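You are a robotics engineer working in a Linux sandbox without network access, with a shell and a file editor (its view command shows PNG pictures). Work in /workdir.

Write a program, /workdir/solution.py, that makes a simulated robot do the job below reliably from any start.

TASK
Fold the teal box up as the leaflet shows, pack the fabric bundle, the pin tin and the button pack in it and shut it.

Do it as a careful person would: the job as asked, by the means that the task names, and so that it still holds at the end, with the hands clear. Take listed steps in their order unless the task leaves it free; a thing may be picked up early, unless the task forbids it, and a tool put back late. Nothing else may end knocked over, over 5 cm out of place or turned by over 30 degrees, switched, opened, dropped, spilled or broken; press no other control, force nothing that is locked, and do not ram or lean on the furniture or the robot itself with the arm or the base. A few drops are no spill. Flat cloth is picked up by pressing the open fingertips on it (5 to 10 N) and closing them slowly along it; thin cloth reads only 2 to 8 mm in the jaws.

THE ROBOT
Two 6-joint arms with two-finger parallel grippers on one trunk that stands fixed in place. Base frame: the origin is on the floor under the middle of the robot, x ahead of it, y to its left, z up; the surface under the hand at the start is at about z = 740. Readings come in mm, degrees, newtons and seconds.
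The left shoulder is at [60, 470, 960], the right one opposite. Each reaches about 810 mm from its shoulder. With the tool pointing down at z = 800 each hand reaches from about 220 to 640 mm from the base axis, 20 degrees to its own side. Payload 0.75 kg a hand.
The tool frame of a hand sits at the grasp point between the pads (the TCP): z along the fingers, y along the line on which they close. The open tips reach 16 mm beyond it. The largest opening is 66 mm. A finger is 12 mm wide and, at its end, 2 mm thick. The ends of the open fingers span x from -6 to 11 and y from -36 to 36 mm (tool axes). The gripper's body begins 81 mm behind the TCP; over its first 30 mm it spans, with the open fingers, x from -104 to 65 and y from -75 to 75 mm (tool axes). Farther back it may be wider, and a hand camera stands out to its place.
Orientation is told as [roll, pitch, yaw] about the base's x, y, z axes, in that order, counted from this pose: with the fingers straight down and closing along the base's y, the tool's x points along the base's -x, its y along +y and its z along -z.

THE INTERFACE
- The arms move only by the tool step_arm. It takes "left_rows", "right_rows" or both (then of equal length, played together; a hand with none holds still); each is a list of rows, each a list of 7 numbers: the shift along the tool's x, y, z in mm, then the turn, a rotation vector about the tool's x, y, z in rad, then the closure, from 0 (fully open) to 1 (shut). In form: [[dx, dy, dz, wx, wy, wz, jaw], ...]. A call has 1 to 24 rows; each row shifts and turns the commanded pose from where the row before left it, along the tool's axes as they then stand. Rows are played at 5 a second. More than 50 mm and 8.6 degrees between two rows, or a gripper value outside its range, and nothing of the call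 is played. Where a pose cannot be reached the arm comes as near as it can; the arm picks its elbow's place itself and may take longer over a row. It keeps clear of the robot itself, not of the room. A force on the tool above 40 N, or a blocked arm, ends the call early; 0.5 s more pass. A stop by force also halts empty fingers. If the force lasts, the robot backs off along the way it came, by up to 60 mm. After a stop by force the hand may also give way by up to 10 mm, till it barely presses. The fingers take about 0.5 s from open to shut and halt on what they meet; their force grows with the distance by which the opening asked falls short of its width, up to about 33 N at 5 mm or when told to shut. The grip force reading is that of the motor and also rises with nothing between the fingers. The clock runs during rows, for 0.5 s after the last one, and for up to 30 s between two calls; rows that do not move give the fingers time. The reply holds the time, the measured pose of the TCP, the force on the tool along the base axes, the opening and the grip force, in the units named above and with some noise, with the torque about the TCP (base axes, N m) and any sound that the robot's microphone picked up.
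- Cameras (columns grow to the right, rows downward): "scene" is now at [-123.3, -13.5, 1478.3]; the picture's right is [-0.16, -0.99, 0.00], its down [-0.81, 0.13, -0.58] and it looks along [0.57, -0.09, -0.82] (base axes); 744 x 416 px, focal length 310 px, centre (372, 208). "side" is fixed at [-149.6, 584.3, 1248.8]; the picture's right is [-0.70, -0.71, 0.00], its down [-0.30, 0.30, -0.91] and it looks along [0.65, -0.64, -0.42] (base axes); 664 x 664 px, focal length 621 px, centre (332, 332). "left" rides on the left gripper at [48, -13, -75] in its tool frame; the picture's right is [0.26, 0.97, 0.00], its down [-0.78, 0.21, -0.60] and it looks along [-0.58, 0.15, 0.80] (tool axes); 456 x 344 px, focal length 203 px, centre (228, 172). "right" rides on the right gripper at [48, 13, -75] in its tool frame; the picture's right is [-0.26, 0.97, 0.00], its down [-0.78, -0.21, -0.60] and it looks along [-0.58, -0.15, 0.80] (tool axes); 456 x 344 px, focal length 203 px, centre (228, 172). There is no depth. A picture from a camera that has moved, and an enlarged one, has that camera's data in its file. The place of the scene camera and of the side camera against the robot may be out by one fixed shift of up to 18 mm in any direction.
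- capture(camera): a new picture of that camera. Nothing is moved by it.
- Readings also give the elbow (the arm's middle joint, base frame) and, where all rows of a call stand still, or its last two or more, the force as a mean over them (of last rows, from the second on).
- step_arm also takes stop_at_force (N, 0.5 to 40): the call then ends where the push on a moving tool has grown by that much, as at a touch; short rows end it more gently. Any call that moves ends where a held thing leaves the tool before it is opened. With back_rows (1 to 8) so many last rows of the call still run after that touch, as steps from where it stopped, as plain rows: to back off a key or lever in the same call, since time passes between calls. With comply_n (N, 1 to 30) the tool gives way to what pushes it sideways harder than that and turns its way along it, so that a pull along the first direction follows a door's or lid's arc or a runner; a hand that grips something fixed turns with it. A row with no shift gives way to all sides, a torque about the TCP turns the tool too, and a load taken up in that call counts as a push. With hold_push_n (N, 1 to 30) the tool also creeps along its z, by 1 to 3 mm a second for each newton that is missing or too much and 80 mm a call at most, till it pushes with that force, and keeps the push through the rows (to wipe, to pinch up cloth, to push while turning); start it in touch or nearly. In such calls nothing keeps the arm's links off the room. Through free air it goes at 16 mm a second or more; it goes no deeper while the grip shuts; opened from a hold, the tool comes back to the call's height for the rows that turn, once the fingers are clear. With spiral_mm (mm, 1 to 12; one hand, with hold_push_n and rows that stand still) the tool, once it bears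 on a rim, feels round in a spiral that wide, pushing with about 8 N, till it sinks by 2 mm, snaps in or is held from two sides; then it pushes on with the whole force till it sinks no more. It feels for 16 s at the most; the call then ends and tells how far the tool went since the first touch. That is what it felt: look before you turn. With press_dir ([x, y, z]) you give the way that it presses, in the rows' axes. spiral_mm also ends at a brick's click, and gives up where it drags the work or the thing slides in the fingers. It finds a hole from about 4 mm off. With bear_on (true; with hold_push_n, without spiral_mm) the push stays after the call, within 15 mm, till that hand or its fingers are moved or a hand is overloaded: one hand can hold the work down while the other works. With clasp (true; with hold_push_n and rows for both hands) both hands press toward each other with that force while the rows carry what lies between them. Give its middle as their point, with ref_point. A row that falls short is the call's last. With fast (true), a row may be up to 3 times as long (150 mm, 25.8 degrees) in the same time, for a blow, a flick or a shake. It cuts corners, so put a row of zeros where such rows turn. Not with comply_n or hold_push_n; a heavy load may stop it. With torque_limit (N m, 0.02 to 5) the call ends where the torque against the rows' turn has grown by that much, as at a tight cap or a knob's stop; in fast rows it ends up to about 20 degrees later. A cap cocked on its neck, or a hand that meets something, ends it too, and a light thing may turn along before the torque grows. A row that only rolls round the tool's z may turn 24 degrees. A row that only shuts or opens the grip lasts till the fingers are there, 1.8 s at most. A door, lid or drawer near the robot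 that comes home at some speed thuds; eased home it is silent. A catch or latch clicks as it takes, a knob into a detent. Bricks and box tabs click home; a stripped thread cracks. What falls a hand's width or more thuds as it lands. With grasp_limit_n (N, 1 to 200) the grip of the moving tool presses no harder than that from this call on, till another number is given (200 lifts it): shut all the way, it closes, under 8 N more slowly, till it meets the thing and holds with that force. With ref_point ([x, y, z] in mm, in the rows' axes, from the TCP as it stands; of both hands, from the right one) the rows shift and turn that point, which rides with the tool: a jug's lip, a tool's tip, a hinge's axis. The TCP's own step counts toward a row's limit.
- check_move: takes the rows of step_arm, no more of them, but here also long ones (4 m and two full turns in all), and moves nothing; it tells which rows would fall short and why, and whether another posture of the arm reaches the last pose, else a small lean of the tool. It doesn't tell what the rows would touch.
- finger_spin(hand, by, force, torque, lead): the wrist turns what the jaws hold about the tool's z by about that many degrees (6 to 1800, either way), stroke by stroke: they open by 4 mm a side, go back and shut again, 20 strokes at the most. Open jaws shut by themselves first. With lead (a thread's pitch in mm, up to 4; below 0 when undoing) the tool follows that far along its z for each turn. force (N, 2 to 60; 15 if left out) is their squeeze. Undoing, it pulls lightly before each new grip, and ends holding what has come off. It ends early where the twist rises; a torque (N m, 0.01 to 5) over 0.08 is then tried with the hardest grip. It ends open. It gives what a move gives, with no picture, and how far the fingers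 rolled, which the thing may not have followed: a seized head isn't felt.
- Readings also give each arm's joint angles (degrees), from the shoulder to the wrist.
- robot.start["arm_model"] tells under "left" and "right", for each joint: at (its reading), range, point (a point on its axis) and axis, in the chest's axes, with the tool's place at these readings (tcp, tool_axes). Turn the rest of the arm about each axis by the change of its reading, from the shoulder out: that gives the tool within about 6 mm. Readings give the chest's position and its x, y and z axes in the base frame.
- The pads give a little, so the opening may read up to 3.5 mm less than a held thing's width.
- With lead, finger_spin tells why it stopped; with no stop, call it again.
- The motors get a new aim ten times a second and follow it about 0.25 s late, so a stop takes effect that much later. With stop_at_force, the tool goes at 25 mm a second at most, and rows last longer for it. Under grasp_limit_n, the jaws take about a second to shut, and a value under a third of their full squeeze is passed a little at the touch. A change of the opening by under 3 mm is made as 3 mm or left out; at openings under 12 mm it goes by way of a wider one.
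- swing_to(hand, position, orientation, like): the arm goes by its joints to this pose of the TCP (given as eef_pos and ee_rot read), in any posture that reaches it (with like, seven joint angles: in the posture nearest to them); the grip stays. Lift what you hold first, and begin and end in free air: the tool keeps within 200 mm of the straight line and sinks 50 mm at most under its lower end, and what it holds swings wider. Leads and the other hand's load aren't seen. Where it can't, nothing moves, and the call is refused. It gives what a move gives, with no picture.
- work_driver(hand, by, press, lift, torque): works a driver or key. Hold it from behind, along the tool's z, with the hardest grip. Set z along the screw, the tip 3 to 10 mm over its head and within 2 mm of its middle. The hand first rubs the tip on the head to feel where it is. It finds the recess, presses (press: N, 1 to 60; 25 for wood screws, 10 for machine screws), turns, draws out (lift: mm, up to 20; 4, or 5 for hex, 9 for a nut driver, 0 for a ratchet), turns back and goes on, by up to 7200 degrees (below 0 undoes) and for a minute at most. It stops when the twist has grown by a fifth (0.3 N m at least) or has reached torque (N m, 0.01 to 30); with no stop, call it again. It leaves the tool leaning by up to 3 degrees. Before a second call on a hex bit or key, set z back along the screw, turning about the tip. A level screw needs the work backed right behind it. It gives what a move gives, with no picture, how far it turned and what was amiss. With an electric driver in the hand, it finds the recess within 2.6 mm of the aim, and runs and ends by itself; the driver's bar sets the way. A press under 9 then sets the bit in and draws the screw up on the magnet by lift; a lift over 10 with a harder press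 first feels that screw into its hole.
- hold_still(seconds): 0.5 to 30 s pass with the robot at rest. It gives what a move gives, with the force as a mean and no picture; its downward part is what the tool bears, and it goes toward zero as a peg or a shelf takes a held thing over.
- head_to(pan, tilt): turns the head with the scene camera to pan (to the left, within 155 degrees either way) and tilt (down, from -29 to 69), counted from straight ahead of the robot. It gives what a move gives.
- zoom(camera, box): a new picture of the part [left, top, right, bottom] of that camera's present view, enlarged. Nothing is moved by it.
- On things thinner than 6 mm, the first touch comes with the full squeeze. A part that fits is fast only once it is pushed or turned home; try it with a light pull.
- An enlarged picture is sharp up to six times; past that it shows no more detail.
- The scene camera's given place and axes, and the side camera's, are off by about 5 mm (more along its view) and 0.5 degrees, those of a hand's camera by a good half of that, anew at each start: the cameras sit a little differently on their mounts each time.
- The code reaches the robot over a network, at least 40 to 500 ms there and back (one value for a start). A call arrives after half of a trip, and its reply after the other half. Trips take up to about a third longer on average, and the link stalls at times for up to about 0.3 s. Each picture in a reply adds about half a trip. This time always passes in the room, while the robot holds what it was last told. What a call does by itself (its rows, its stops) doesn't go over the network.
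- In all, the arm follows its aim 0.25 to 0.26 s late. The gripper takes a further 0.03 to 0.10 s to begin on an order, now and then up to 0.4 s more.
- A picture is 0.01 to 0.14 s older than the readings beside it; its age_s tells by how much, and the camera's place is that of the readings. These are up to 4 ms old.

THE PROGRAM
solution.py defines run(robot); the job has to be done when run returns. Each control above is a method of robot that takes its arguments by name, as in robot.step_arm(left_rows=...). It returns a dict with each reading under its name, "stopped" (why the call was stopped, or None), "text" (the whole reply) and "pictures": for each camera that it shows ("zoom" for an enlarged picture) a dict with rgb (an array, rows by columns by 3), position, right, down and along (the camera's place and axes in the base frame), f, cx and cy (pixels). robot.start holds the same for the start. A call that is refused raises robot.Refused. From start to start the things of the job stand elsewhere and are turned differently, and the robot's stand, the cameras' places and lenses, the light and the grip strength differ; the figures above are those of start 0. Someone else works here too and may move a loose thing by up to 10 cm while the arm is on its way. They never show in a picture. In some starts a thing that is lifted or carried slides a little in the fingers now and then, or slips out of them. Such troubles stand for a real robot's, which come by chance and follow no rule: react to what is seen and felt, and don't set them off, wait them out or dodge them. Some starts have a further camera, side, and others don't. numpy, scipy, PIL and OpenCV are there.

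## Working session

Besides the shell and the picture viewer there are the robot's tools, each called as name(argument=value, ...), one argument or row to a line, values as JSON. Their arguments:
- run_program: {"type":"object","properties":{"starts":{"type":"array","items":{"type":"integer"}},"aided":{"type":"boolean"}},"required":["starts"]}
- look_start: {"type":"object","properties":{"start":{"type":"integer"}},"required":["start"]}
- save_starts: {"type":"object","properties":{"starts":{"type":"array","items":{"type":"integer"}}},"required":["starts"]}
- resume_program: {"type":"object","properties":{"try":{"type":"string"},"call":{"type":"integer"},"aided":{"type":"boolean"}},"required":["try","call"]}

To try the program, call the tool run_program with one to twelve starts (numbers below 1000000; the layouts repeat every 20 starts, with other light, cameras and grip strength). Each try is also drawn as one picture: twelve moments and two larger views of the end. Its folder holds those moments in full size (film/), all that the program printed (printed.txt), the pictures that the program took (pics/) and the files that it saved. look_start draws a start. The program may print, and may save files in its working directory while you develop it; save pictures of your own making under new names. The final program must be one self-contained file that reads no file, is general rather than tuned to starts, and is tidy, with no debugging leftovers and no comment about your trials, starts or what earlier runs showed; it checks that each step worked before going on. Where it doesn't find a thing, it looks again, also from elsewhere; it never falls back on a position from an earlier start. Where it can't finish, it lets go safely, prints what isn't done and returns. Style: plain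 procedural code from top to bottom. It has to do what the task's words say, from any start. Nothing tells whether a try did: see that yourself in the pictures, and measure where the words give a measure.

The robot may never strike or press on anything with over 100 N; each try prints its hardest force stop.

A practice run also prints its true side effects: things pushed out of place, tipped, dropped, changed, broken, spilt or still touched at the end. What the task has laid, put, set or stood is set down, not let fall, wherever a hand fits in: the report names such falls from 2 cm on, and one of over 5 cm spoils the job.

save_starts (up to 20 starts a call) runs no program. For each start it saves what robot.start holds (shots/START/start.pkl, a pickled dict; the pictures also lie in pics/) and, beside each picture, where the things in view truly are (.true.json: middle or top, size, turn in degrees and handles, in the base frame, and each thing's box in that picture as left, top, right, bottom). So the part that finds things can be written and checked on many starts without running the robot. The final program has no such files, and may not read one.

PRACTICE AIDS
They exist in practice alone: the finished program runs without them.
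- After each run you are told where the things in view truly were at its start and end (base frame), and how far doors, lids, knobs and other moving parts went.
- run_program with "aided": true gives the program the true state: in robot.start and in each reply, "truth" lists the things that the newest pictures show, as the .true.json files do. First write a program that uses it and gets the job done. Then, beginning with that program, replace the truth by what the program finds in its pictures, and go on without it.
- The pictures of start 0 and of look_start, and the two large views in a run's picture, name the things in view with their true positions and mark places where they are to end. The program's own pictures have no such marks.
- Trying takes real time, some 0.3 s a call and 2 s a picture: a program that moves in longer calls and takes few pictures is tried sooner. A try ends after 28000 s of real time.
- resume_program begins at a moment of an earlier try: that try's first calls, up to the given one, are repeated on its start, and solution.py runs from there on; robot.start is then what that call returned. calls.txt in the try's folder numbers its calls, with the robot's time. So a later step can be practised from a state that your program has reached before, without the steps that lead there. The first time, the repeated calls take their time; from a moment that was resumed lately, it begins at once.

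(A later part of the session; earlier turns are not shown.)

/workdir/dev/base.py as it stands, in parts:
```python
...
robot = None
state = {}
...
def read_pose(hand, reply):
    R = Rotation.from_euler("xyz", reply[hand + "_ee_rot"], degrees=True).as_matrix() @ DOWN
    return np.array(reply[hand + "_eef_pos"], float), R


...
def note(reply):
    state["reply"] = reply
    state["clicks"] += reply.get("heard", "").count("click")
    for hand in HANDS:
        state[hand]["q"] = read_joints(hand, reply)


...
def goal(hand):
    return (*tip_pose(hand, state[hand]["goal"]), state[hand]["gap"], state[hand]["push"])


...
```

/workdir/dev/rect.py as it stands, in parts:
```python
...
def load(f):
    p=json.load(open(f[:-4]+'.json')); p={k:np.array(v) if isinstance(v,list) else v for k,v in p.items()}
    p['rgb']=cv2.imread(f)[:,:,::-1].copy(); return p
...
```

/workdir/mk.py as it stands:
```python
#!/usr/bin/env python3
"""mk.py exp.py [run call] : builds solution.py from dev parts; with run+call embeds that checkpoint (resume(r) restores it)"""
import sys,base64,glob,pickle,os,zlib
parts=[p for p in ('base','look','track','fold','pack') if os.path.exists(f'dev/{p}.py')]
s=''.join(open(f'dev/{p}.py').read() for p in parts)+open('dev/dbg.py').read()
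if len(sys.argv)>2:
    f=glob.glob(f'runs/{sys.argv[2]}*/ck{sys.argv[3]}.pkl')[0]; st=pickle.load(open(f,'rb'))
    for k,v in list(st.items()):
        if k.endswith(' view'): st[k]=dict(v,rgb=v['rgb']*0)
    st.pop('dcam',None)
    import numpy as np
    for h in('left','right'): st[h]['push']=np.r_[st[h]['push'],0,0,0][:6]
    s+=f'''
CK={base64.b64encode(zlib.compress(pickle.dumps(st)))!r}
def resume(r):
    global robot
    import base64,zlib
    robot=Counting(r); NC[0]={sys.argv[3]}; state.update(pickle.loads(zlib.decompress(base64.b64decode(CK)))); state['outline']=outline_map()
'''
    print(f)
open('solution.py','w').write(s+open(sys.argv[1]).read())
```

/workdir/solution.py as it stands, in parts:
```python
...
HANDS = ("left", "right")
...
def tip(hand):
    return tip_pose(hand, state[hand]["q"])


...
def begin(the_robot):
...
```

run_program(
  starts=[70,107,108,109,110,111],
  aided=true,
)

```text
start 70: the program ran to its end; ended at 97 s after 65 calls; force stops 0; side effects: none; picture: runs/074_start70/film.png
truly, at the start (base frame, mm): teal box middle [433.0, -26.0, 741.0], turned 162.0 degrees; fabric bundle middle [372.0, 343.0, 749.0], turned 19.0 degrees; teal box inside top [433.0, -28.0, 743.0], turned 162.0 degrees; pin tin middle [413.0, 245.0, 749.0], turned 135.0 degrees; button pack middle [573.0, 306.0, 749.0], turned -93.0 degrees; teal box right back ear middle [298.0, -100.0, 741.0], turned to 0.0 degrees (shut 90.0, open 0.0); teal box right side middle [331.0, 6.0, 741.0], turned to -0.0 degrees (shut 90.0, open 0.0); teal box back wall middle [400.0, -133.0, 741.0], turned to -0.0 degrees (shut 90.0, open 0.0); teal box right lid wing middle [274.0, -209.0, 741.0], turned to 0.0 degrees (shut 90.0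, open 0.0); teal box right front ear middle [365.0, 114.0, 741.0], turned to -0.0 degrees (shut 90.0, open 0.0); teal box inner wall middle [485.0, 136.0, 741.0], turned to -0.0 degrees (shut 90.0, open 0.0); teal box lid middle [367.0, -235.0, 741.0], turned to 0.0 degrees (shut 90.0, open 0.0); teal box front wall middle [467.0, 81.0, 741.0], turned to -0.0 degrees (shut 90.0, open 0.0); teal box wall top middle [476.0, 109.0, 741.0], turned to -0.0 degrees (shut 90.0, open 0.0); teal box left back ear middle [502.0, -165.0, 741.0], turned to 0.0 degrees (shut 90.0, open 0.0); teal box left side middle [536.0, -58.0, 741.0], turned to -0.0 degrees (shut 90.0, open 0.0)
truly, at the end (base frame, mm): teal box middle [409.0, -20.0, 742.0], turned -167.0 degrees; fabric bundle middle [372.0, 343.0, 749.0], turned 19.0 degrees; teal box inside top [410.0, -21.0, 743.0], turned -167.0 degrees; pin tin middle [413.0, 245.0, 749.0], turned 135.0 degrees; button pack middle [573.0, 306.0, 749.0], turned -93.0 degrees; teal box lid flap middle [482.0, -333.0, 742.0], turned to 0.0 degrees (shut 90.0, open 0.0); folded yellow t-shirt middle [468.0, -653.0, 771.0], turned -89.0 degrees; folded yellow t-shirt middle [466.0, -650.0, 750.0], turned -91.0 degrees; teal box right lid wing middle [366.0, -259.0, 742.0], turned to 0.1 degrees (shut 90.0, open 0.0); teal box inner wall middle [371.0, 145.0, 742.0], turned to 0.0 degrees (shut 90.0, open 0.0); teal box lid middle [459.0, -233.0, 741.0], turned to 0.0 degrees (shut 90.0, open 0.0); teal box wall top middle [377.0, 118.0, 741.0], turned to 0.0 degrees (shut 90.0, open 0.0); teal box left front ear middle [488.0, 114.0, 742.0], turned to 0.0 degrees (shut 90.0, open 0.0); teal box front wall middle [384.0, 90.0, 742.0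], turned to -0.0 degrees (shut 90.0, open 0.0); teal box left lid wing middle [554.0, -215.0, 742.0], turned to 0.0 degrees (shut 90.0, open 0.0); teal box right back ear middle [331.0, -153.0, 742.0], turned to 0.0 degrees (shut 90.0, open 0.0)
truly, parts that move: teal box right back ear turns from 90 (shut) to 0 (open) degrees: 0 at the start, 0 to 0 on the way, 0 at the end; teal box right side turns from 90 (shut) to 0 (open) degrees: -0 at the start, -0 to -0 on the way, 0 at the end; teal box back wall turns from 90 (shut) to 0 (open) degrees: -0 at the start, -0 to -0 on the way, -0 at the end; teal box right lid wing turns from 90 (shut) to 0 (open) degrees: 0 at the start, 0 to 0.1 on the way, 0.1 at the end; teal box right front ear turns from 90 (shut) to 0 (open) degrees: -0 at the start, -0 to -0 on the way, 0 at the end; teal box inner wall turns from 90 (shut) to 0 (open) degrees: -0 at the start, -0 to -0 on the way, 0 at the end; teal box lid turns from 90 (shut) to 0 (open) degrees: 0 at the start, 0 to 0 on the way, 0 at the end; teal box front wall turns from 90 (shut) to 0 (open) degrees: -0 at the start, -0 to -0 on the way, -0 at the end
end 65 box [409, -20, 742] y-167 t0

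start 107: the program ran to its end; ended at 124 s after 79 calls; force stops 0; side effects: none; picture: runs/074_start107/film.png
truly, at the start (base frame, mm): teal box middle [336.0, -103.0, 741.0], turned -126.0 degrees; fabric bundle middle [247.0, 299.0, 749.0], turned 159.0 degrees; teal box inside top [337.0, -104.0, 743.0], turned -126.0 degrees; pin tin middle [349.0, 299.0, 749.0], turned 171.0 degrees; button pack middle [464.0, 263.0, 749.0], turned 75.0 degrees; teal box left side middle [399.0, -17.0, 741.0], turned to -0.0 degrees (shut 90.0, open 0.0); teal box left front ear middle [308.0, 50.0, 741.0], turned to -0.0 degrees (shut 90.0, open 0.0); teal box front wall middle [245.0, -37.0, 741.0], turned to -0.0 degrees (shut 90.0, open 0.0); teal box wall top middle [222.0, -20.0, 741.0], turned to -0.0 degrees (shut 90.0, open 0.0); teal box left back ear middle [489.0, -83.0, 741.0], turned to 0.0 degrees (shut 90.0, open 0.0); teal box back wall middle [426.0, -169.0, 741.0], turned to -0.0 degrees (shut 90.0, open 0.0); teal box inner wall middle [199.0, -3.0, 741.0], turned to -0.0 degrees (shut 90.0, open 0.0); teal box right side middle [272.0, -190.0, 741.0], turned to -0.0 degrees (shut 90.0, open 0.0); teal box right front ear middle [182.0, -123.0, 741.0], turned to -0.0 degrees (shut 90.0, open 0.0); teal box right back ear middle [362.0, -255.0, 741.0], turned to 0.0 degrees (shut 90.0, open 0.0); teal box lid middle [512.0, -233.0, 741.0], turned to 0.0 degrees (shut 90.0, open 0.0)
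truly, at the end (base frame, mm): teal box middle [402.0, -26.0, 742.0], turned -163.0 degrees; fabric bundle middle [247.0, 299.0, 749.0], turned 159.0 degrees; teal box inside top [402.0, -27.0, 743.0], turned -163.0 degrees; pin tin middle [349.0, 299.0, 749.0], turned 171.0 degrees; button pack middle [464.0, 263.0, 749.0], turned 75.0 degrees; folded yellow t-shirt middle [318.0, -653.0, 771.0], turned -89.0 degrees; folded yellow t-shirt middle [316.0, -650.0, 750.0], turned -91.0 degrees; teal box lid flap middle [498.0, -333.0, 742.0], turned to 0.0 degrees (shut 90.0, open 0.0); teal box right lid wing middle [376.0, -267.0, 742.0], turned to 0.0 degrees (shut 90.0, open 0.0); teal box lid middle [467.0, -235.0, 741.0], turned to 0.0 degrees (shut 90.0, open 0.0); teal box inner wall middle [351.0, 136.0, 742.0], turned to 0.0 degrees (shut 90.0, open 0.0); teal box wall top middle [359.0, 109.0, 742.0], turned to -0.0 degrees (shut 90.0, open 0.0); teal box left front ear middle [470.0, 114.0, 742.0], turned to 0.1 degrees (shut 90.0, open 0.0); thread cone middle [595.0, 615.0, 771.0], turned -90.0 degrees; teal box right back ear middle [333.0, -164.0, 742.0], turned to 0.0 degrees (shut 90.0, open 0.0); teal box front wall middle [368.0, 81.0, 742.0], turned to -0.0 degrees (shut 90.0, open 0.0)
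truly, parts that move: teal box left side turns from 90 (shut) to 0 (open) degrees: -0 at the start, -0 to -0 on the way, 0 at the end; teal box left front ear turns from 90 (shut) to 0 (open) degrees: -0 at the start, -0 to 0.1 on the way, 0.1 at the end; teal box front wall turns from 90 (shut) to 0 (open) degrees: -0 at the start, -0 to -0 on the way, -0 at the end; teal box wall top turns from 90 (shut) to 0 (open) degrees: -0 at the start, -0.1 to 0.3 on the way, -0 at the end; teal box left back ear turns from 90 (shut) to 0 (open) degrees: 0 at the start, 0 to 0 on the way, 0 at the end; teal box back wall turns from 90 (shut) to 0 (open) degrees: -0 at the start, -0 to -0 on the way, -0 at the end; teal box inner wall turns from 90 (shut) to 0 (open) degrees: -0 at the start, -0 to 0.1 on the way, 0 at the end; teal box right side turns from 90 (shut) to 0 (open) degrees: -0 at the start, -0 to -0 on the way, 0 at the end
end 79 box [402, -26, 742] y-163 t0

start 108: the program ran to its end; ended at 102 s after 65 calls; force stops 0; side effects: none; picture: runs/074_start108/film.png
truly, at the start (base frame, mm): teal box middle [347.0, -41.0, 741.0], turned -142.0 degrees; fabric bundle middle [267.0, 383.0, 749.0], turned -145.0 degrees; teal box inside top [348.0, -42.0, 743.0], turned -142.0 degrees; pin tin middle [361.0, 314.0, 749.0], turned -98.0 degrees; button pack middle [477.0, 330.0, 749.0], turned -21.0 degrees; teal box left side middle [431.0, 25.0, 741.0], turned to -0.0 degrees (shut 90.0, open 0.0); teal box front wall middle [278.0, 48.0, 741.0], turned to -0.0 degrees (shut 90.0, open 0.0); teal box wall top middle [260.0, 71.0, 741.0], turned to -0.0 degrees (shut 90.0, open 0.0); teal box left front ear middle [362.0,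 114.0, 741.0], turned to -0.0 degrees (shut 90.0, open 0.0); teal box right side middle [262.0, -107.0, 741.0], turned to -0.0 degrees (shut 90.0, open 0.0); teal box back wall middle [416.0, -129.0, 741.0], turned to -0.0 degrees (shut 90.0, open 0.0); teal box inner wall middle [243.0, 93.0, 741.0], turned to -0.0 degrees (shut 90.0, open 0.0); teal box left back ear middle [500.0, -63.0, 741.0], turned to 0.0 degrees (shut 90.0, open 0.0); teal box right back ear middle [331.0, -195.0, 741.0], turned to 0.0 degrees (shut 90.0, open 0.0); teal box lid middle [481.0, -214.0, 741.0], turned to 0.0 degrees (shut 90.0, open 0.0); teal box left lid wing middle [560.0, -157.0, 741.0], turned to 0.0 degrees (shut 90.0, open 0.0)
truly, at the end (base frame, mm): teal box middle [405.0, -28.0, 742.0], turned -164.0 degrees; fabric bundle middle [267.0, 383.0, 749.0], turned -145.0 degrees; teal box inside top [406.0, -30.0, 743.0], turned -164.0 degrees; pin tin middle [361.0, 314.0, 749.0], turned -98.0 degrees; button pack middle [477.0, 330.0, 749.0], turned -21.0 degrees; folded yellow t-shirt middle [368.0, -603.0, 771.0], turned -89.0 degrees; folded yellow t-shirt middle [366.0, -600.0, 750.0], turned -91.0 degrees; teal box lid flap middle [495.0, -337.0, 742.0], turned to 0.0 degrees (shut 90.0, open 0.0); teal box right lid wing middle [374.0, -269.0, 742.0], turned to 0.0 degrees (shut 90.0, open 0.0); teal box lid middle [466.0, -239.0, 741.0], turned to 0.0 degrees (shut 90.0, open 0.0); teal box inner wall middle [358.0, 135.0, 742.0], turned to 0.0 degrees (shut 90.0, open 0.0); teal box wall top middle [366.0, 107.0, 742.0], turned to -0.0 degrees (shut 90.0, open 0.0); teal box right back ear middle [334.0, -165.0, 742.0], turned to 0.0 degrees (shut 90.0,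 open 0.0); teal box left front ear middle [477.0, 110.0, 742.0], turned to 0.0 degrees (shut 90.0, open 0.0); teal box left lid wing middle [560.0, -215.0, 742.0], turned to 0.0 degrees (shut 90.0, open 0.0); teal box front wall middle [374.0, 80.0, 742.0], turned to -0.0 degrees (shut 90.0, open 0.0)
truly, parts that move: teal box left side turns from 90 (shut) to 0 (open) degrees: -0 at the start, -0 to -0 on the way, 0 at the end; teal box front wall turns from 90 (shut) to 0 (open) degrees: -0 at the start, -0 to -0 on the way, -0 at the end; teal box wall top turns from 90 (shut) to 0 (open) degrees: -0 at the start, -0.1 to 0.4 on the way, -0 at the end; teal box left front ear turns from 90 (shut) to 0 (open) degrees: -0 at the start, -0 to -0 on the way, 0 at the end; teal box right side turns from 90 (shut) to 0 (open) degrees: -0 at the start, -0 to -0 on the way, 0 at the end; teal box back wall turns from 90 (shut) to 0 (open) degrees: -0 at the start, -0 to -0 on the way, -0 at the end; teal box inner wall turns from 90 (shut) to 0 (open) degrees: -0 at the start, -0 to 0.2 on the way, 0 at the end; teal box left back ear turns from 90 (shut) to 0 (open) degrees: 0 at the start, 0 to 0 on the way, 0 at the end
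end 65 box [405, -28, 742] y-164 t0

start 109: the program ran to its end; ended at 115 s after 75 calls; force stops 0; side effects: none; picture: runs/074_start109/film.png
truly, at the start (base frame, mm): teal box middle [395.0, -74.0, 741.0], turned -144.0 degrees; fabric bundle middle [379.0, 308.0, 749.0], turned 80.0 degrees; teal box inside top [396.0, -75.0, 743.0], turned -144.0 degrees; pin tin middle [261.0, 245.0, 749.0], turned 22.0 degrees; button pack middle [676.0, 257.0, 749.0], turned 98.0 degrees; teal box right side middle [308.0, -136.0, 741.0], turned to -0.0 degrees (shut 90.0, open 0.0); teal box front wall middle [330.0, 17.0, 741.0], turned to -0.0 degrees (shut 90.0, open 0.0); teal box right front ear middle [243.0, -45.0, 741.0], turned to -0.0 degrees (shut 90.0, open 0.0); teal box wall top middle [313.0, 41.0, 741.0], turned to -0.0 degrees (shut 90.0, open 0.0); teal box inner wall middle [296.0, 64.0, 741.0], turned to -0.0 degrees (shut 90.0, open 0.0); teal box back wall middle [461.0, -165.0, 741.0], turned to -0.0 degrees (shut 90.0, open 0.0); teal box left side middle [482.0, -11.0, 741.0], turned to -0.0 degrees (shut 90.0, open 0.0); teal box right back ear middle [374.0, -227.0, 741.0], turned to 0.0 degrees (shut 90.0, open 0.0); teal box left front ear middle [416.0, 80.0, 741.0], turned to -0.0 degrees (shut 90.0, open 0.0); teal box left back ear middle [548.0, -102.0, 741.0], turned to 0.0 degrees (shut 90.0, open 0.0); teal box lid middle [524.0, -252.0, 741.0], turned to 0.0 degrees (shut 90.0, open 0.0)
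truly, at the end (base frame, mm): teal box middle [404.0, -30.0, 742.0], turned -164.0 degrees; fabric bundle middle [379.0, 308.0, 749.0], turned 80.0 degrees; teal box inside top [404.0, -32.0, 743.0], turned -164.0 degrees; pin tin middle [261.0, 245.0, 749.0], turned 22.0 degrees; button pack middle [676.0, 257.0, 749.0], turned 98.0 degrees; teal box lid flap middle [491.0, -340.0, 742.0], turned to 0.0 degrees (shut 90.0, open 0.0); teal box right lid wing middle [371.0, -271.0, 742.0], turned to 0.0 degrees (shut 90.0, open 0.0); folded yellow t-shirt middle [418.0, -703.0, 771.0], turned -89.0 degrees; folded yellow t-shirt middle [416.0, -700.0, 750.0], turned -91.0 degrees; teal box lid middle [463.0, -241.0, 741.0], turned to 0.0 degrees (shut 90.0, open 0.0); teal box inner wall middle [358.0, 133.0, 742.0], turned to 0.1 degrees (shut 90.0, open 0.0); teal box wall top middle [365.0, 106.0, 742.0], turned to -0.1 degrees (shut 90.0, open 0.0); teal box right back ear middle [331.0, -167.0, 742.0], turned to 0.0 degrees (shut 90.0, open 0.0); teal box left front ear middle [476.0, 107.0, 742.0], turned to 0.0 degrees (shut 90.0, open 0.0); teal box left lid wing middle [557.0, -218.0, 742.0], turned to 0.0 degrees (shut 90.0, open 0.0); teal box front wall middle [373.0, 78.0, 742.0], turned to -0.0 degrees (shut 90.0, open 0.0)
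truly, parts that move: teal box right side turns from 90 (shut) to 0 (open) degrees: -0 at the start, -0 to -0 on the way, 0 at the end; teal box front wall turns from 90 (shut) to 0 (open) degrees: -0 at the start, -0 to -0 on the way, -0 at the end; teal box right front ear turns from 90 (shut) to 0 (open) degrees: -0 at the start, -0 to -0 on the way, 0 at the end; teal box wall top turns from 90 (shut) to 0 (open) degrees: -0 at the start, -0.1 to 0.1 on the way, -0.1 at the end; teal box inner wall turns from 90 (shut) to 0 (open) degrees: -0 at the start, -0 to 0.1 on the way, 0.1 at the end; teal box back wall turns from 90 (shut) to 0 (open) degrees: -0 at the start, -0 to -0 on the way, 0 at the end; teal box left side turns from 90 (shut) to 0 (open) degrees: -0 at the start, -0 to -0 on the way, 0 at the end; teal box right back ear turns from 90 (shut) to 0 (open) degrees: 0 at the start, 0 to 0 on the way, 0 at the end
end 75 box [404, -30, 742] y-164 t0

start 110: the program ran to its end; ended at 112 s after 67 calls; force stops 0; side effects: none; picture: runs/074_start110/film.png
truly, at the start (base frame, mm): teal box middle [433.0, -26.0, 741.0], turned 162.0 degrees; fabric bundle middle [372.0, 343.0, 749.0], turned 19.0 degrees; teal box inside top [433.0, -27.0, 743.0], turned 162.0 degrees; pin tin middle [413.0, 245.0, 749.0], turned 135.0 degrees; button pack middle [573.0, 306.0, 749.0], turned -93.0 degrees; teal box right side middle [331.0, 7.0, 741.0], turned to -0.0 degrees (shut 90.0, open 0.0); teal box right back ear middle [298.0, -100.0, 741.0], turned to 0.0 degrees (shut 90.0, open 0.0); teal box right front ear middle [365.0, 114.0, 741.0], turned to -0.0 degrees (shut 90.0, open 0.0); teal box back wall middle [400.0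, -133.0, 741.0], turned to -0.0 degrees (shut 90.0, open 0.0); teal box front wall middle [467.0, 81.0, 741.0], turned to -0.0 degrees (shut 90.0, open 0.0); teal box wall top middle [476.0, 109.0, 741.0], turned to -0.0 degrees (shut 90.0, open 0.0); teal box right lid wing middle [274.0, -209.0, 741.0], turned to 0.0 degrees (shut 90.0, open 0.0); teal box inner wall middle [485.0, 136.0, 741.0], turned to -0.0 degrees (shut 90.0, open 0.0); teal box left side middle [536.0, -58.0, 741.0], turned to -0.0 degrees (shut 90.0, open 0.0); teal box lid middle [367.0, -235.0, 741.0], turned to 0.0 degrees (shut 90.0, open 0.0); teal box left back ear middle [502.0, -165.0, 741.0], turned to 0.0 degrees (shut 90.0, open 0.0)
truly, at the end (base frame, mm): teal box middle [412.0, -21.0, 742.0], turned -168.0 degrees; fabric bundle middle [372.0, 343.0, 749.0], turned 19.0 degrees; teal box inside top [413.0, -23.0, 743.0], turned -168.0 degrees; pin tin middle [413.0, 245.0, 749.0], turned 135.0 degrees; button pack middle [573.0, 306.0, 749.0], turned -93.0 degrees; teal box lid flap middle [480.0, -335.0, 742.0], turned to 0.0 degrees (shut 90.0, open 0.0); folded yellow t-shirt middle [468.0, -653.0, 771.0], turned -89.0 degrees; folded yellow t-shirt middle [466.0, -650.0, 750.0], turned -91.0 degrees; teal box right lid wing middle [365.0, -259.0, 742.0], turned to 0.0 degrees (shut 90.0, open 0.0); teal box lid middle [459.0, -235.0, 741.0], turned to 0.0 degrees (shut 90.0, open 0.0); teal box inner wall middle [376.0, 145.0, 742.0], turned to 0.1 degrees (shut 90.0, open 0.0); teal box wall top middle [382.0, 117.0, 742.0], turned to -0.0 degrees (shut 90.0, open 0.0); teal box front wall middle [388.0, 89.0, 742.0], turned to -0.0 degrees (shut 90.0, open 0.0);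 teal box left front ear middle [493.0, 112.0, 742.0], turned to 0.0 degrees (shut 90.0, open 0.0); teal box left lid wing middle [554.0, -218.0, 742.0], turned to 0.1 degrees (shut 90.0, open 0.0); teal box right back ear middle [331.0, -153.0, 742.0], turned to 0.0 degrees (shut 90.0, open 0.0)
truly, parts that move: teal box right side turns from 90 (shut) to 0 (open) degrees: -0 at the start, -0 to -0 on the way, 0 at the end; teal box right back ear turns from 90 (shut) to 0 (open) degrees: 0 at the start, 0 to 0 on the way, 0 at the end; teal box right front ear turns from 90 (shut) to 0 (open) degrees: -0 at the start, -0 to -0 on the way, 0 at the end; teal box back wall turns from 90 (shut) to 0 (open) degrees: -0 at the start, -0 to -0 on the way, -0 at the end; teal box front wall turns from 90 (shut) to 0 (open) degrees: -0 at the start, -0 to -0 on the way, -0 at the end; teal box wall top turns from 90 (shut) to 0 (open) degrees: -0 at the start, -0.1 to 0.2 on the way, -0 at the end; teal box right lid wing turns from 90 (shut) to 0 (open) degrees: 0 at the start, 0 to 0 on the way, 0 at the end; teal box inner wall turns from 90 (shut) to 0 (open) degrees: -0 at the start, -0 to 0.1 on the way, 0.1 at the end
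end 67 box [412, -21, 742] y-168 t0

start 111: the program ran to its end; ended at 86 s after 57 calls; force stops 0; side effects: none; picture: runs/074_start111/film.png
truly, at the start (base frame, mm): teal box middle [427.0, -24.0, 741.0], turned -169.0 degrees; fabric bundle middle [235.0, 382.0, 749.0], turned 132.0 degrees; teal box inside top [428.0, -25.0, 743.0], turned -169.0 degrees; pin tin middle [441.0, 397.0, 749.0], turned -34.0 degrees; button pack middle [334.0, 427.0, 749.0], turned -90.0 degrees; teal box right front ear middle [301.0, 67.0, 741.0], turned to -0.0 degrees (shut 90.0, open 0.0); teal box right side middle [322.0, -44.0, 741.0], turned to -0.0 degrees (shut 90.0, open 0.0); teal box front wall middle [406.0, 87.0, 741.0], turned to -0.0 degrees (shut 90.0, open 0.0); teal box wall top middle [401.0, 115.0, 741.0], turned to -0.0 degrees (shut 90.0, open 0.0); teal box right back ear middle [343.0, -154.0, 741.0], turned to 0.0 degrees (shut 90.0, open 0.0); teal box inner wall middle [395.0, 143.0, 741.0], turned to -0.0 degrees (shut 90.0, open 0.0); teal box back wall middle [449.0, -134.0, 741.0], turned to -0.0 degrees (shut 90.0, open 0.0); teal box left front ear middle [511.0, 107.0, 741.0], turned to -0.0 degrees (shut 90.0, open 0.0); teal box left side middle [533.0, -3.0, 741.0], turned to -0.0 degrees (shut 90.0, open 0.0); teal box right lid wing middle [374.0, -261.0, 741.0], turned to 0.0 degrees (shut 90.0, open 0.0); teal box left back ear middle [553.0, -113.0, 741.0], turned to 0.0 degrees (shut 90.0, open 0.0)
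truly, at the end (base frame, mm): teal box middle [400.0, -23.0, 742.0], turned -166.0 degrees; fabric bundle middle [235.0, 382.0, 749.0], turned 132.0 degrees; teal box inside top [400.0, -24.0, 743.0], turned -166.0 degrees; pin tin middle [441.0, 397.0, 749.0], turned -34.0 degrees; button pack middle [334.0, 427.0, 749.0], turned -90.0 degrees; folded yellow t-shirt middle [368.0, -603.0, 771.0], turned -89.0 degrees; folded yellow t-shirt middle [366.0, -600.0, 750.0], turned -91.0 degrees; teal box lid flap middle [478.0, -335.0, 742.0], turned to 0.0 degrees (shut 90.0, open 0.0); teal box right lid wing middle [360.0, -262.0, 742.0], turned to 0.0 degrees (shut 90.0, open 0.0); teal box lid middle [453.0, -235.0, 741.0], turned to 0.0 degrees (shut 90.0, open 0.0); teal box inner wall middle [359.0, 142.0, 742.0], turned to -0.0 degrees (shut 90.0, open 0.0); teal box wall top middle [366.0, 114.0, 742.0], turned to 0.2 degrees (shut 90.0, open 0.0); teal box left front ear middle [476.0, 113.0, 742.0], turned to 0.0 degrees (shut 90.0, open 0.0); teal box left lid wing middle [548.0, -215.0, 742.0], turned to 0.0 degrees (shut 90.0, open 0.0); teal box front wall middle [373.0, 86.0, 742.0], turned to -0.0 degrees (shut 90.0, open 0.0); teal box right back ear middle [323.0, -157.0, 742.0], turned to 0.0 degrees (shut 90.0, open 0.0)
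truly, parts that move: teal box right front ear turns from 90 (shut) to 0 (open) degrees: -0 at the start, -0 to -0 on the way, 0 at the end; teal box right side turns from 90 (shut) to 0 (open) degrees: -0 at the start, -0 to -0 on the way, 0 at the end; teal box front wall turns from 90 (shut) to 0 (open) degrees: -0 at the start, -0 to -0 on the way, -0 at the end; teal box wall top turns from 90 (shut) to 0 (open) degrees: -0 at the start, -0 to 0.3 on the way, 0.2 at the end; teal box right back ear turns from 90 (shut) to 0 (open) degrees: 0 at the start, 0 to 0 on the way, 0 at the end; teal box inner wall turns from 90 (shut) to 0 (open) degrees: -0 at the start, -0 to -0 on the way, -0 at the end; teal box back wall turns from 90 (shut) to 0 (open) degrees: -0 at the start, -0 to -0 on the way, 0 at the end; teal box left front ear turns from 90 (shut) to 0 (open) degrees: -0 at the start, -0 to -0 on the way, 0 at the end
end 57 box [400, -23, 742] y-166 t0
```

```bash
cd /workdir && for s in 70 107 108 109 110 111; do echo == $s; cat runs/074_start$s/log.txt | cut -c1-300; done; python3 - <<'E'
import pickle,glob,numpy as np
np.set_printoptions(precision=1,suppress=True)
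for r in sorted(glob.glob('runs/*_start70')):
    f=sorted(glob.glob(r+'/ck*.pkl'))
    print(r,len(f))
    if f:
        s=pickle.load(open(f[0],'rb')); print(s['scene'][:3],[(np.degrees(s[h]['offset']),s[h]['shift']) for h in('left','right')])
E
```

```text
== 70
[4] blank [414.3 -24.2] 162.3 true [433.0, -26.0] 162.0 off 114
[13] blank [406.8 -10.1] 189.1 true [424.0, -10.0] -170.0 off 21
[32] blank [404.7  -9.4] 189.4 true [424.0, -10.0] -170.0 off 19
[51] blank [425.1  -9.1] 189.9 true [424.0, -10.0] -170.0 off 26
[53] blank [424.9  -9.6] 189.9 true [424.0, -10.0] -170.0 off 25
[62] blank [409.7 -19.6] 193.4 true [409.0, -20.0] -167.0 off 7
[65] calibrate: at [410 -20] y193 err [1.3 0.4 0.2] t0 ag 0.98  ; 
[65] scene [-3.4 -4.8  4. ] [('left', array([-0.6,  0. ,  0.1,  2.2,  0.1, -2.8]), array([ 1.2, -3. , -0.2])), ('right', array([ 0.4, -0.1,  0.2, -1.9,  0.7,  0.4]), array([ 3.3,  3. , -0.3]))]
== 107
[4] blank [ 332.7 -108.4] 233.3 true [336.0, -103.0] -126.0 off 134
[17] blank [372.8 -52.1] 209.6 true [375.0, -46.0] -150.0 off 51
[26] blank [391.  -38.3] 201.0 true [392.0, -32.0] -159.0 off 21
[45] blank [389.6 -32.5] 201.1 true [392.0, -32.0] -159.0 off 21
[64] blank [392.2 -31.9] 201.3 true [392.0, -32.0] -159.0 off 22
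[66] blank [392.9 -32. ] 201.4 true [392.0, -32.0] -159.0 off 22
[76] blank [402.3 -25.7] 197.4 true [402.0, -26.0] -163.0 off 8
[79] calibrate: at [402 -25] y197 err [-0.2  0.8  0.4] t0 ag 0.98  ; 
[79] scene [-3.3 -0.4 -3.5] [('left', array([ 0.1,  0.2, -0.5, -0.4,  0.1, -2.3]), array([-1.4,  0.4, -0.5])), ('right', array([ 0.1,  0. ,  0.1, -0.8, -1.2, -0.5]), array([-4.5,  1.9,  0.3]))]
== 108
[4] blank [355.4 -48.2] 217.8 true [347.0, -41.0] -142.0 off 79
[13] blank [401.7 -27.8] 199.6 true [395.0, -23.0] -161.0 off 16
[32] blank [393.1 -23.1] 199.4 true [395.0, -23.0] -161.0 off 15
[51] blank [394.3 -22.7] 199.5 true [395.0, -23.0] -161.0 off 16
[53] blank [394.7 -22.5] 199.5 true [395.0, -23.0] -161.0 off 16
[62] blank [405.1 -27.8] 196.4 true [405.0, -28.0] -164.0 off 5
[65] calibrate: at [405 -27] y196 err [-0.4  0.7  0.4] t0 ag 0.98  ; 
[65] scene [ -2.5   0.8 -15.1] [('left', array([ 0.5, -0. , -0.2, -1.8,  1. ,  1.9]), array([3.1, 2.9, 0.9])), ('right', array([ 1. , -0.1,  0.3, -3.3, -0.8,  0.1]), array([-2.2,  3.2,  0.2]))]
== 109
[5] blank [408.4 -76. ] 216.1 true [395.0, -74.0] -144.0 off 73
[14] blank [403.3 -34.7] 202.6 true [390.0, -33.0] -158.0 off 26
[23] blank [404.6 -25.9] 198.5 true [392.0, -24.0] -162.0 off 12
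[42] blank [396.5 -26.1] 198.3 true [392.0, -24.0] -162.0 off 12
[61] blank [392.6 -23.8] 198.3 true [392.0, -24.0] -162.0 off 12
[63] blank [392.8 -24.1] 198.3 true [392.0, -24.0] -162.0 off 12
[72] blank [404.6 -30.2] 195.7 true [404.0, -30.0] -164.0 off 5
[75] calibrate: at [404 -30] y196 err [ 0.1 -0.2 -0.3] t0 ag 0.98  ; 
[75] scene [-8.5  2.  -3.4] [('left', array([ 0.2, -0.1,  0. , -0.3,  1.6, -0.4]), array([ 5.2, -0.7, -0.2])), ('right', array([-0.7, -0.3,  0.1,  2.1, -1.9, -0. ]), array([-5.9, -1.5, -0.1]))]
== 110
[5] blank [451.8 -28.2] 163.3 true [433.0, -26.0] 162.0 off 111
[15] blank [417.2 -20.8] 188.9 true [400.0, -17.0] -172.0 off 21
[34] blank [406.8 -19.1] 189.0 true [400.0, -17.0] -172.0 off 21
[53] blank [401.6 -17.5] 188.7 true [400.0, -17.0] -172.0 off 22
[55] blank [400.7 -17.2] 188.6 true [400.0, -17.0] -172.0 off 22
[64] blank [413.4 -21. ] 192.5 true [412.0, -21.0] -168.0 off 9
[67] calibrate: at [413 -21] y192 err [1.4 0.5 0.3] t0 ag 0.98  ; 
[67] scene [  2.9   2.9 -17.9] [('left', array([-0.4, -0.1,  0.1,  2.3,  0.1, -2.7]), array([-0.1, -3.5, -1.4])), ('right', array([ 0.5,  0.1,  0.2, -2. ,  0.6,  0.3]), array([3.7, 2.3, 1.4]))]
== 111
[5] blank [436.9 -27.7] 191.1 true [427.0, -24.0] -169.0 off 32
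[14] blank [409.3 -26.5] 194.1 true [400.0, -23.0] -166.0 off 5
[33] blank [404.  -24.1] 194.3 true [400.0, -23.0] -166.0 off 2
[52] blank [399.8 -22.8] 194.1 true [400.0, -23.0] -166.0 off 6
[54] blank [400.4 -23.2] 194.1 true [400.0, -23.0] -166.0 off 5
[57] calibrate: at [400 -23] y194 err [-0.1 -0.2  0.1] t0 ag 0.98  ; 
[57] scene [-7.5  2.8 -1.3] [('left', array([-1. ,  0.1, -0.2,  3.5,  0.1, -0.9]), array([-1.4, -4.2, -1.1])), ('right', array([-0.1, -0.2, -0.1,  0.3, -0.5, -1.5]), array([-1.7, -0.7, -0.7]))]
runs/069_start70 0
runs/073_start70 0
runs/074_start70 1
[-3.4 -4.8  4. ] [(array([-0.6,  0. ,  0.1,  2.2,  0.1, -2.8]), array([ 1.2, -3. , -0.2])), (array([ 0.4, -0.1,  0.2, -1.9,  0.7,  0.4]), array([ 3.3,  3. , -0.3]))]
```

```bash
cd /workdir && cat > dev/g14.py <<'E'

def run(r):
    begin(r)
    print({k:v for k,v in r.start.items() if k not in ('pictures','arm_model','truth','text')})
    print(r.start['text'][:1500])
    print([tip(h)[0] for h in HANDS])
E
python3 mk.py dev/g14.py; diff <(head -13 runs/073_start70/calls.txt) <(head -13 runs/074_start70/calls.txt); diff runs/073_start70/solution.py runs/074_start70/solution.py | head -30
```

```text
4,5c4,5
< 4 6.2 s zoom
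< 5 9.1 s step_arm
---
> 4 6.1 s zoom
> 5 9.0 s step_arm
7,13c7,13
< 7 14.9 s step_arm
< 8 15.7 s step_arm
< 9 16.5 s step_arm
< 10 18.6 s step_arm
< 11 21.3 s step_arm
< 12 21.4 s capture
< 13 21.7 s zoom
---
> 7 14.6 s step_arm
> 8 15.3 s step_arm
> 9 16.1 s step_arm
> 10 18.1 s step_arm
> 11 20.7 s step_arm
> 12 20.8 s capture
> 13 21.2 s zoom
1953,1960c1953,1957
< def job():
<     calibrate()
<     raise_sides()
<     tuck_ears()
<     close_front()
<     prepare_lid()
<     state['packing']=1; pack(); state['packing']=0
<     close_box()
---
> 
> def debug(tag): log(tag)
> _lfb=look_for_blank
> def look_for_blank():
>     o=_lfb(); t=TRUE.get('teal box'); log('blank',o[0][:2],round(np.degrees(o[0][2])%360,1),'true',t and t['centre'][:2],t and t['yaw'],'off',round(off_spot(o[0]))); return o
1962c1959,1960
<     begin(Counting(r)); guarded(job)
---
>     begin(Counting(r)); guarded(calibrate)
>     log('scene',state['scene'][:3],[ (h,np.degrees(state[h]['offset']),state[h]['shift']) for h in HANDS])
```

resume_program(
  try="073_start70",
  call=7,
)

```text
start 70: the program ran to its end; ended at 15 s after 0 calls; force stops 0; side effects: none; picture: runs/075_start70/film.png
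truly, at the start (base frame, mm): teal box middle [433.0, -26.0, 741.0], turned 162.0 degrees; fabric bundle middle [372.0, 343.0, 749.0], turned 19.0 degrees; teal box inside top [433.0, -28.0, 743.0], turned 162.0 degrees; pin tin middle [413.0, 245.0, 749.0], turned 135.0 degrees; button pack middle [573.0, 306.0, 749.0], turned -93.0 degrees; teal box right back ear middle [298.0, -100.0, 741.0], turned to 0.0 degrees (shut 90.0, open 0.0); teal box right side middle [331.0, 6.0, 741.0], turned to -0.0 degrees (shut 90.0, open 0.0); teal box back wall middle [400.0, -133.0, 741.0], turned to -0.0 degrees (shut 90.0, open 0.0); teal box right lid wing middle [274.0, -209.0, 741.0], turned to 0.0 degrees (shut 90.0, open 0.0); teal box right front ear middle [365.0, 114.0, 741.0], turned to -0.0 degrees (shut 90.0, open 0.0); teal box inner wall middle [485.0, 136.0, 741.0], turned to -0.0 degrees (shut 90.0, open 0.0); teal box lid middle [367.0, -235.0, 741.0], turned to 0.0 degrees (shut 90.0, open 0.0); teal box front wall middle [467.0, 81.0, 741.0], turned to -0.0 degrees (shut 90.0, open 0.0); teal box wall top middle [476.0, 109.0, 741.0], turned to -0.0 degrees (shut 90.0, open 0.0); teal box left back ear middle [502.0, -165.0, 741.0], turned to 0.0 degrees (shut 90.0, open 0.0); teal box left side middle [536.0, -58.0, 741.0], turned to -0.0 degrees (shut 90.0, open 0.0)
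truly, at the end (base frame, mm): teal box middle [434.0, -26.0, 742.0], turned 162.0 degrees; fabric bundle middle [372.0, 343.0, 749.0], turned 19.0 degrees; teal box inside top [433.0, -27.0, 743.0], turned 162.0 degrees; pin tin middle [413.0, 245.0, 749.0], turned 135.0 degrees; button pack middle [573.0, 306.0, 749.0], turned -93.0 degrees; teal box right front ear middle [366.0, 114.0, 742.0], turned to 0.0 degrees (shut 90.0, open 0.0); teal box left lid wing middle [459.0, -267.0, 742.0], turned to 0.1 degrees (shut 90.0, open 0.0); teal box left back ear middle [502.0, -164.0, 742.0], turned to 0.0 degrees (shut 90.0, open 0.0); teal box front wall middle [468.0, 81.0, 742.0], turned to -0.0 degrees (shut 90.0, open 0.0); teal box wall top middle [476.0, 109.0, 742.0], turned to 0.2 degrees (shut 90.0, open 0.0); teal box right side middle [332.0, 7.0, 742.0], turned to 0.0 degrees (shut 90.0, open 0.0); teal box lid middle [368.0, -235.0, 741.0], turned to 0.0 degrees (shut 90.0, open 0.0); teal box inner wall middle [485.0, 136.0, 742.0], turned to -0.0 degrees (shut 90.0, open 0.0); teal box back wall middle [400.0, -133.0, 742.0], turned to -0.0 degrees (shut 90.0, open 0.0); teal box lid flap middle [337.0, -332.0, 742.0], turned to 0.0 degrees (shut 90.0, open 0.0); teal box left side middle [536.0, -58.0, 742.0], turned to 0.0 degrees (shut 90.0, open 0.0)
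truly, parts that move: teal box right back ear turns from 90 (shut) to 0 (open) degrees: 0 at the start, 0 to 0 on the way, 0 at the end; teal box right side turns from 90 (shut) to 0 (open) degrees: -0 at the start, -0 to -0 on the way, 0 at the end; teal box back wall turns from 90 (shut) to 0 (open) degrees: -0 at the start, -0 to -0 on the way, -0 at the end; teal box right lid wing turns from 90 (shut) to 0 (open) degrees: 0 at the start, 0 to 0.1 on the way, 0.1 at the end; teal box right front ear turns from 90 (shut) to 0 (open) degrees: -0 at the start, -0 to -0 on the way, 0 at the end; teal box inner wall turns from 90 (shut) to 0 (open) degrees: -0 at the start, -0 to -0 on the way, -0 at the end; teal box lid turns from 90 (shut) to 0 (open) degrees: 0 at the start, 0 to 0 on the way, 0 at the end; teal box front wall turns from 90 (shut) to 0 (open) degrees: -0 at the start, -0 to -0 on the way, -0 at the end
{'stopped': None, 'time': 14.9, 'left_eef_pos': [372.2, 112.2, 771.7], 'left_ee_rot': [0.7, -9.9, -49.3], 'left_wrist_force': [8.5, -8.8, -6.1], 'left_ft_torque': [0.22, 0.23, 0.02], 'left_width': 8.2, 'left_grip_force': 0.1, 'left_joint angles': [49.2, 34.8, 0.0, 97.9, -1.0, 37.3, 0.6], 'left_elbow': [204.1, 303.1, 1172.0], 'right_eef_pos': [481.5, -229.7, 770.9], 'right_ee_rot': [0.7, -10.0, 29.2], 'right_wrist_force': [-10.0, -5.1, 2.4], 'right_ft_torque': [0.17, -0.2, -0.03], 'right_width': 7.4, 'right_grip_force': 0.0, 'right_joint angles': [29.4, 36.4, 0.0, 95.1, 1.1, 38.6, -0.7], 'right_elbow': [257.0, -359.0, 1166.0], "left joints allow a turn about the tool's z of": [170.0, -170.0], "right joints allow a turn about the tool's z of": [170.0, -170.0], 'chest position': [-0.0, 0.2, 960.3], 'chest axes': [[1.0, 0.0, 0.0], [0.0, 1.0, 0.0], [0.0, 0.0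, 1.0]], 'head pan, tilt': [0.0, 54.0]}
time: 14.9
left_eef_pos: [372.2, 112.2, 771.7]
left_ee_rot: [0.7, -9.9, -49.3]
left_wrist_force: [8.5, -8.8, -6.1]
left_ft_torque: [0.22, 0.23, 0.02]
left_width: 8.2
left_grip_force: 0.1
left_joint angles: [49.2, 34.8, 0.0, 97.9, -1.0, 37.3, 0.6]
left_elbow: [204.1, 303.1, 1172.0]
right_eef_pos: [481.5, -229.7, 770.9]
right_ee_rot: [0.7, -10.0, 29.2]
right_wrist_force: [-10.0, -5.1, 2.4]
right_ft_torque: [0.17, -0.2, -0.03]
right_width: 7.4
right_grip_force: 0.0
right_joint angles: [29.4, 36.4, 0.0, 95.1, 1.1, 38.6, -0.7]
right_elbow: [257.0, -359.0, 1166.0]
left joints allow a turn about the tool's z of: [170.0, -170.0]
right joints allow a turn about the tool's z of: [170.0, -170.0]
chest position: [-0.0, 0.2, 960.3]
chest axes: [[1.0, 0.0, 0.0], [0.0, 1.0, 0.0], [0.0, 0.0, 1.0]]
head pan, tilt: [0.0, 54.0]
[array([372.2, 112.5, 755.4]), array([ 481.3, -229.6,  754.6])]
```

```bash
cd /workdir && cat > dev/g14.py <<'E'

def run(r):
    begin(r)
    print({k:v for k,v in r.start.items() if k in ('stopped','time') or 'reach' in k or 'force' in k},[k for k in r.start if 'left' not in k and 'right' not in k])
    print([tip(h)[0] for h in HANDS])
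    note(r.hold_still(seconds=1)); print([tip(h)[0] for h in HANDS])
E
python3 mk.py dev/g14.py
```

```text
(no output)
```

resume_program(
  try="073_start70",
  call=6,
)

```text
start 70: the program ran to its end; ended at 13 s after 1 calls; force stops 0; side effects: kit box front is still touched; kit box roll is still touched; kit box lid is still touched; picture: runs/076_start70/film.png
truly, at the start (base frame, mm): teal box middle [433.0, -26.0, 741.0], turned 162.0 degrees; fabric bundle middle [372.0, 343.0, 749.0], turned 19.0 degrees; teal box inside top [433.0, -28.0, 743.0], turned 162.0 degrees; pin tin middle [413.0, 245.0, 749.0], turned 135.0 degrees; button pack middle [573.0, 306.0, 749.0], turned -93.0 degrees; teal box right back ear middle [298.0, -100.0, 741.0], turned to 0.0 degrees (shut 90.0, open 0.0); teal box right side middle [331.0, 6.0, 741.0], turned to -0.0 degrees (shut 90.0, open 0.0); teal box back wall middle [400.0, -133.0, 741.0], turned to -0.0 degrees (shut 90.0, open 0.0); teal box right lid wing middle [274.0, -209.0, 741.0], turned to 0.0 degrees (shut 90.0, open 0.0); teal box right front ear middle [365.0, 114.0, 741.0], turned to -0.0 degrees (shut 90.0, open 0.0); teal box inner wall middle [485.0, 136.0, 741.0], turned to -0.0 degrees (shut 90.0, open 0.0); teal box lid middle [367.0, -235.0, 741.0], turned to 0.0 degrees (shut 90.0, open 0.0); teal box front wall middle [467.0, 81.0, 741.0], turned to -0.0 degrees (shut 90.0, open 0.0); teal box wall top middle [476.0, 109.0, 741.0], turned to -0.0 degrees (shut 90.0, open 0.0); teal box left back ear middle [502.0, -165.0, 741.0], turned to 0.0 degrees (shut 90.0, open 0.0); teal box left side middle [536.0, -58.0, 741.0], turned to -0.0 degrees (shut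 90.0, open 0.0)
truly, at the end (base frame, mm): teal box middle [434.0, -26.0, 742.0], turned 162.0 degrees; fabric bundle middle [372.0, 343.0, 749.0], turned 19.0 degrees; teal box inside top [433.0, -28.0, 743.0], turned 162.0 degrees; pin tin middle [413.0, 245.0, 749.0], turned 135.0 degrees; button pack middle [573.0, 306.0, 749.0], turned -93.0 degrees; teal box lid middle [367.0, -235.0, 741.0], turned to 0.0 degrees (shut 90.0, open 0.0); teal box wall top middle [476.0, 109.0, 741.0], turned to 0.2 degrees (shut 90.0, open 0.0); teal box front wall middle [468.0, 81.0, 741.0], turned to -0.0 degrees (shut 90.0, open 0.0); teal box inner wall middle [485.0, 136.0, 742.0], turned to -0.0 degrees (shut 90.0, open 0.0); teal box right front ear middle [366.0, 114.0, 742.0], turned to 0.0 degrees (shut 90.0, open 0.0); teal box right lid wing middle [274.0, -209.0, 741.0], turned to 0.1 degrees (shut 90.0, open 0.0); teal box left lid wing middle [459.0, -267.0, 741.0], turned to 0.1 degrees (shut 90.0, open 0.0); teal box lid flap middle [336.0, -333.0, 741.0], turned to 0.0 degrees (shut 90.0, open 0.0); teal box back wall middle [400.0, -133.0, 741.0], turned to -0.0 degrees (shut 90.0, open 0.0); teal box left front ear middle [570.0, 49.0, 742.0], turned to 0.0 degrees (shut 90.0, open 0.0); teal box right back ear middle [298.0, -100.0, 742.0], turned to 0.0 degrees (shut 90.0, open 0.0)
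truly, parts that move: teal box right back ear turns from 90 (shut) to 0 (open) degrees: 0 at the start, 0 to 0 on the way, 0 at the end; teal box right side turns from 90 (shut) to 0 (open) degrees: -0 at the start, -0 to -0 on the way, -0 at the end; teal box back wall turns from 90 (shut) to 0 (open) degrees: -0 at the start, -0 to -0 on the way, -0 at the end; teal box right lid wing turns from 90 (shut) to 0 (open) degrees: 0 at the start, 0 to 0.1 on the way, 0.1 at the end; teal box right front ear turns from 90 (shut) to 0 (open) degrees: -0 at the start, -0 to -0 on the way, 0 at the end; teal box inner wall turns from 90 (shut) to 0 (open) degrees: -0 at the start, -0 to -0 on the way, -0 at the end; teal box lid turns from 90 (shut) to 0 (open) degrees: 0 at the start, 0 to 0 on the way, 0 at the end; teal box front wall turns from 90 (shut) to 0 (open) degrees: -0 at the start, -0 to -0 on the way, -0 at the end
{'stopped': None, 'time': 11.0, 'left_wrist_force': [-10.9, 11.3, 18.3], 'left_grip_force': 0.1, 'right_wrist_force': [-8.3, -10.6, 36.6], 'right_grip_force': 0.0} ['stopped', 'text', 'time', 'chest position', 'chest axes', 'head pan, tilt', 'pictures', 'arm_model']
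[array([458.2, 109.3, 744.4]), array([ 367.1, -237.1,  744.4])]
[array([458.4, 109.3, 744.4]), array([ 367.2, -237.1,  744.4])]
```

```bash
cd /workdir && cat > dev/g14.py <<'E'

def show(tag):
    o=state['reply']
    known=('eef_pos','ee_rot','wrist_force','ft_torque','width','grip_force','joint angles','elbow','joints allow','chest','head pan','time','text','pictures','stopped','arm_model')
    print(tag,o['time'],o['stopped'],[(round(tip(h)[0][2],1),round(goal(h)[0][2],1),round(np.linalg.norm(o[h+'_wrist_force']))) for h in HANDS],{k:v for k,v in o.items() if not any(x in k for x in known)})
def rel(dz,n=1,hands=HANDS):
    rows={}
    for h in hands:
        R=read_pose(h,state['reply'])[1]
        rows[h+'_rows']=[[float(x) for x in R.T@[0,0,dz/n]]+[0,0,0,0.88]]*n
    note(robot.step_arm(**rows))
def run(r):
    np.set_printoptions(legacy='1.25')
    begin(r); show('start')
    rel(0); show('zero')
    rel(30,3); show('up30')
    rel(-30,3); show('down30')
    for k in range(5):
        rel(-3); show('down3')
        if state['reply']['stopped']: break
        rel(0); show('  zero')
    rel(50,3); show('up50')
    for h in HANDS:
        o=state['reply']; p=np.array(o[h+'_eef_pos'])+[0,0,40]
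        note(r.swing_to(hand=h,position=[float(x) for x in p],orientation=o[h+'_ee_rot'])); print('swing',p,state['reply'][h+'_eef_pos']); show('swing')
        rel(0); show('  zero')
        rel(20); show('  up20')
    print(r.check_move(left_rows=[[0,0,0,0,0,0,0.88]])['text'][:600])
E
python3 mk.py dev/g14.py
```

```text
(no output)
```

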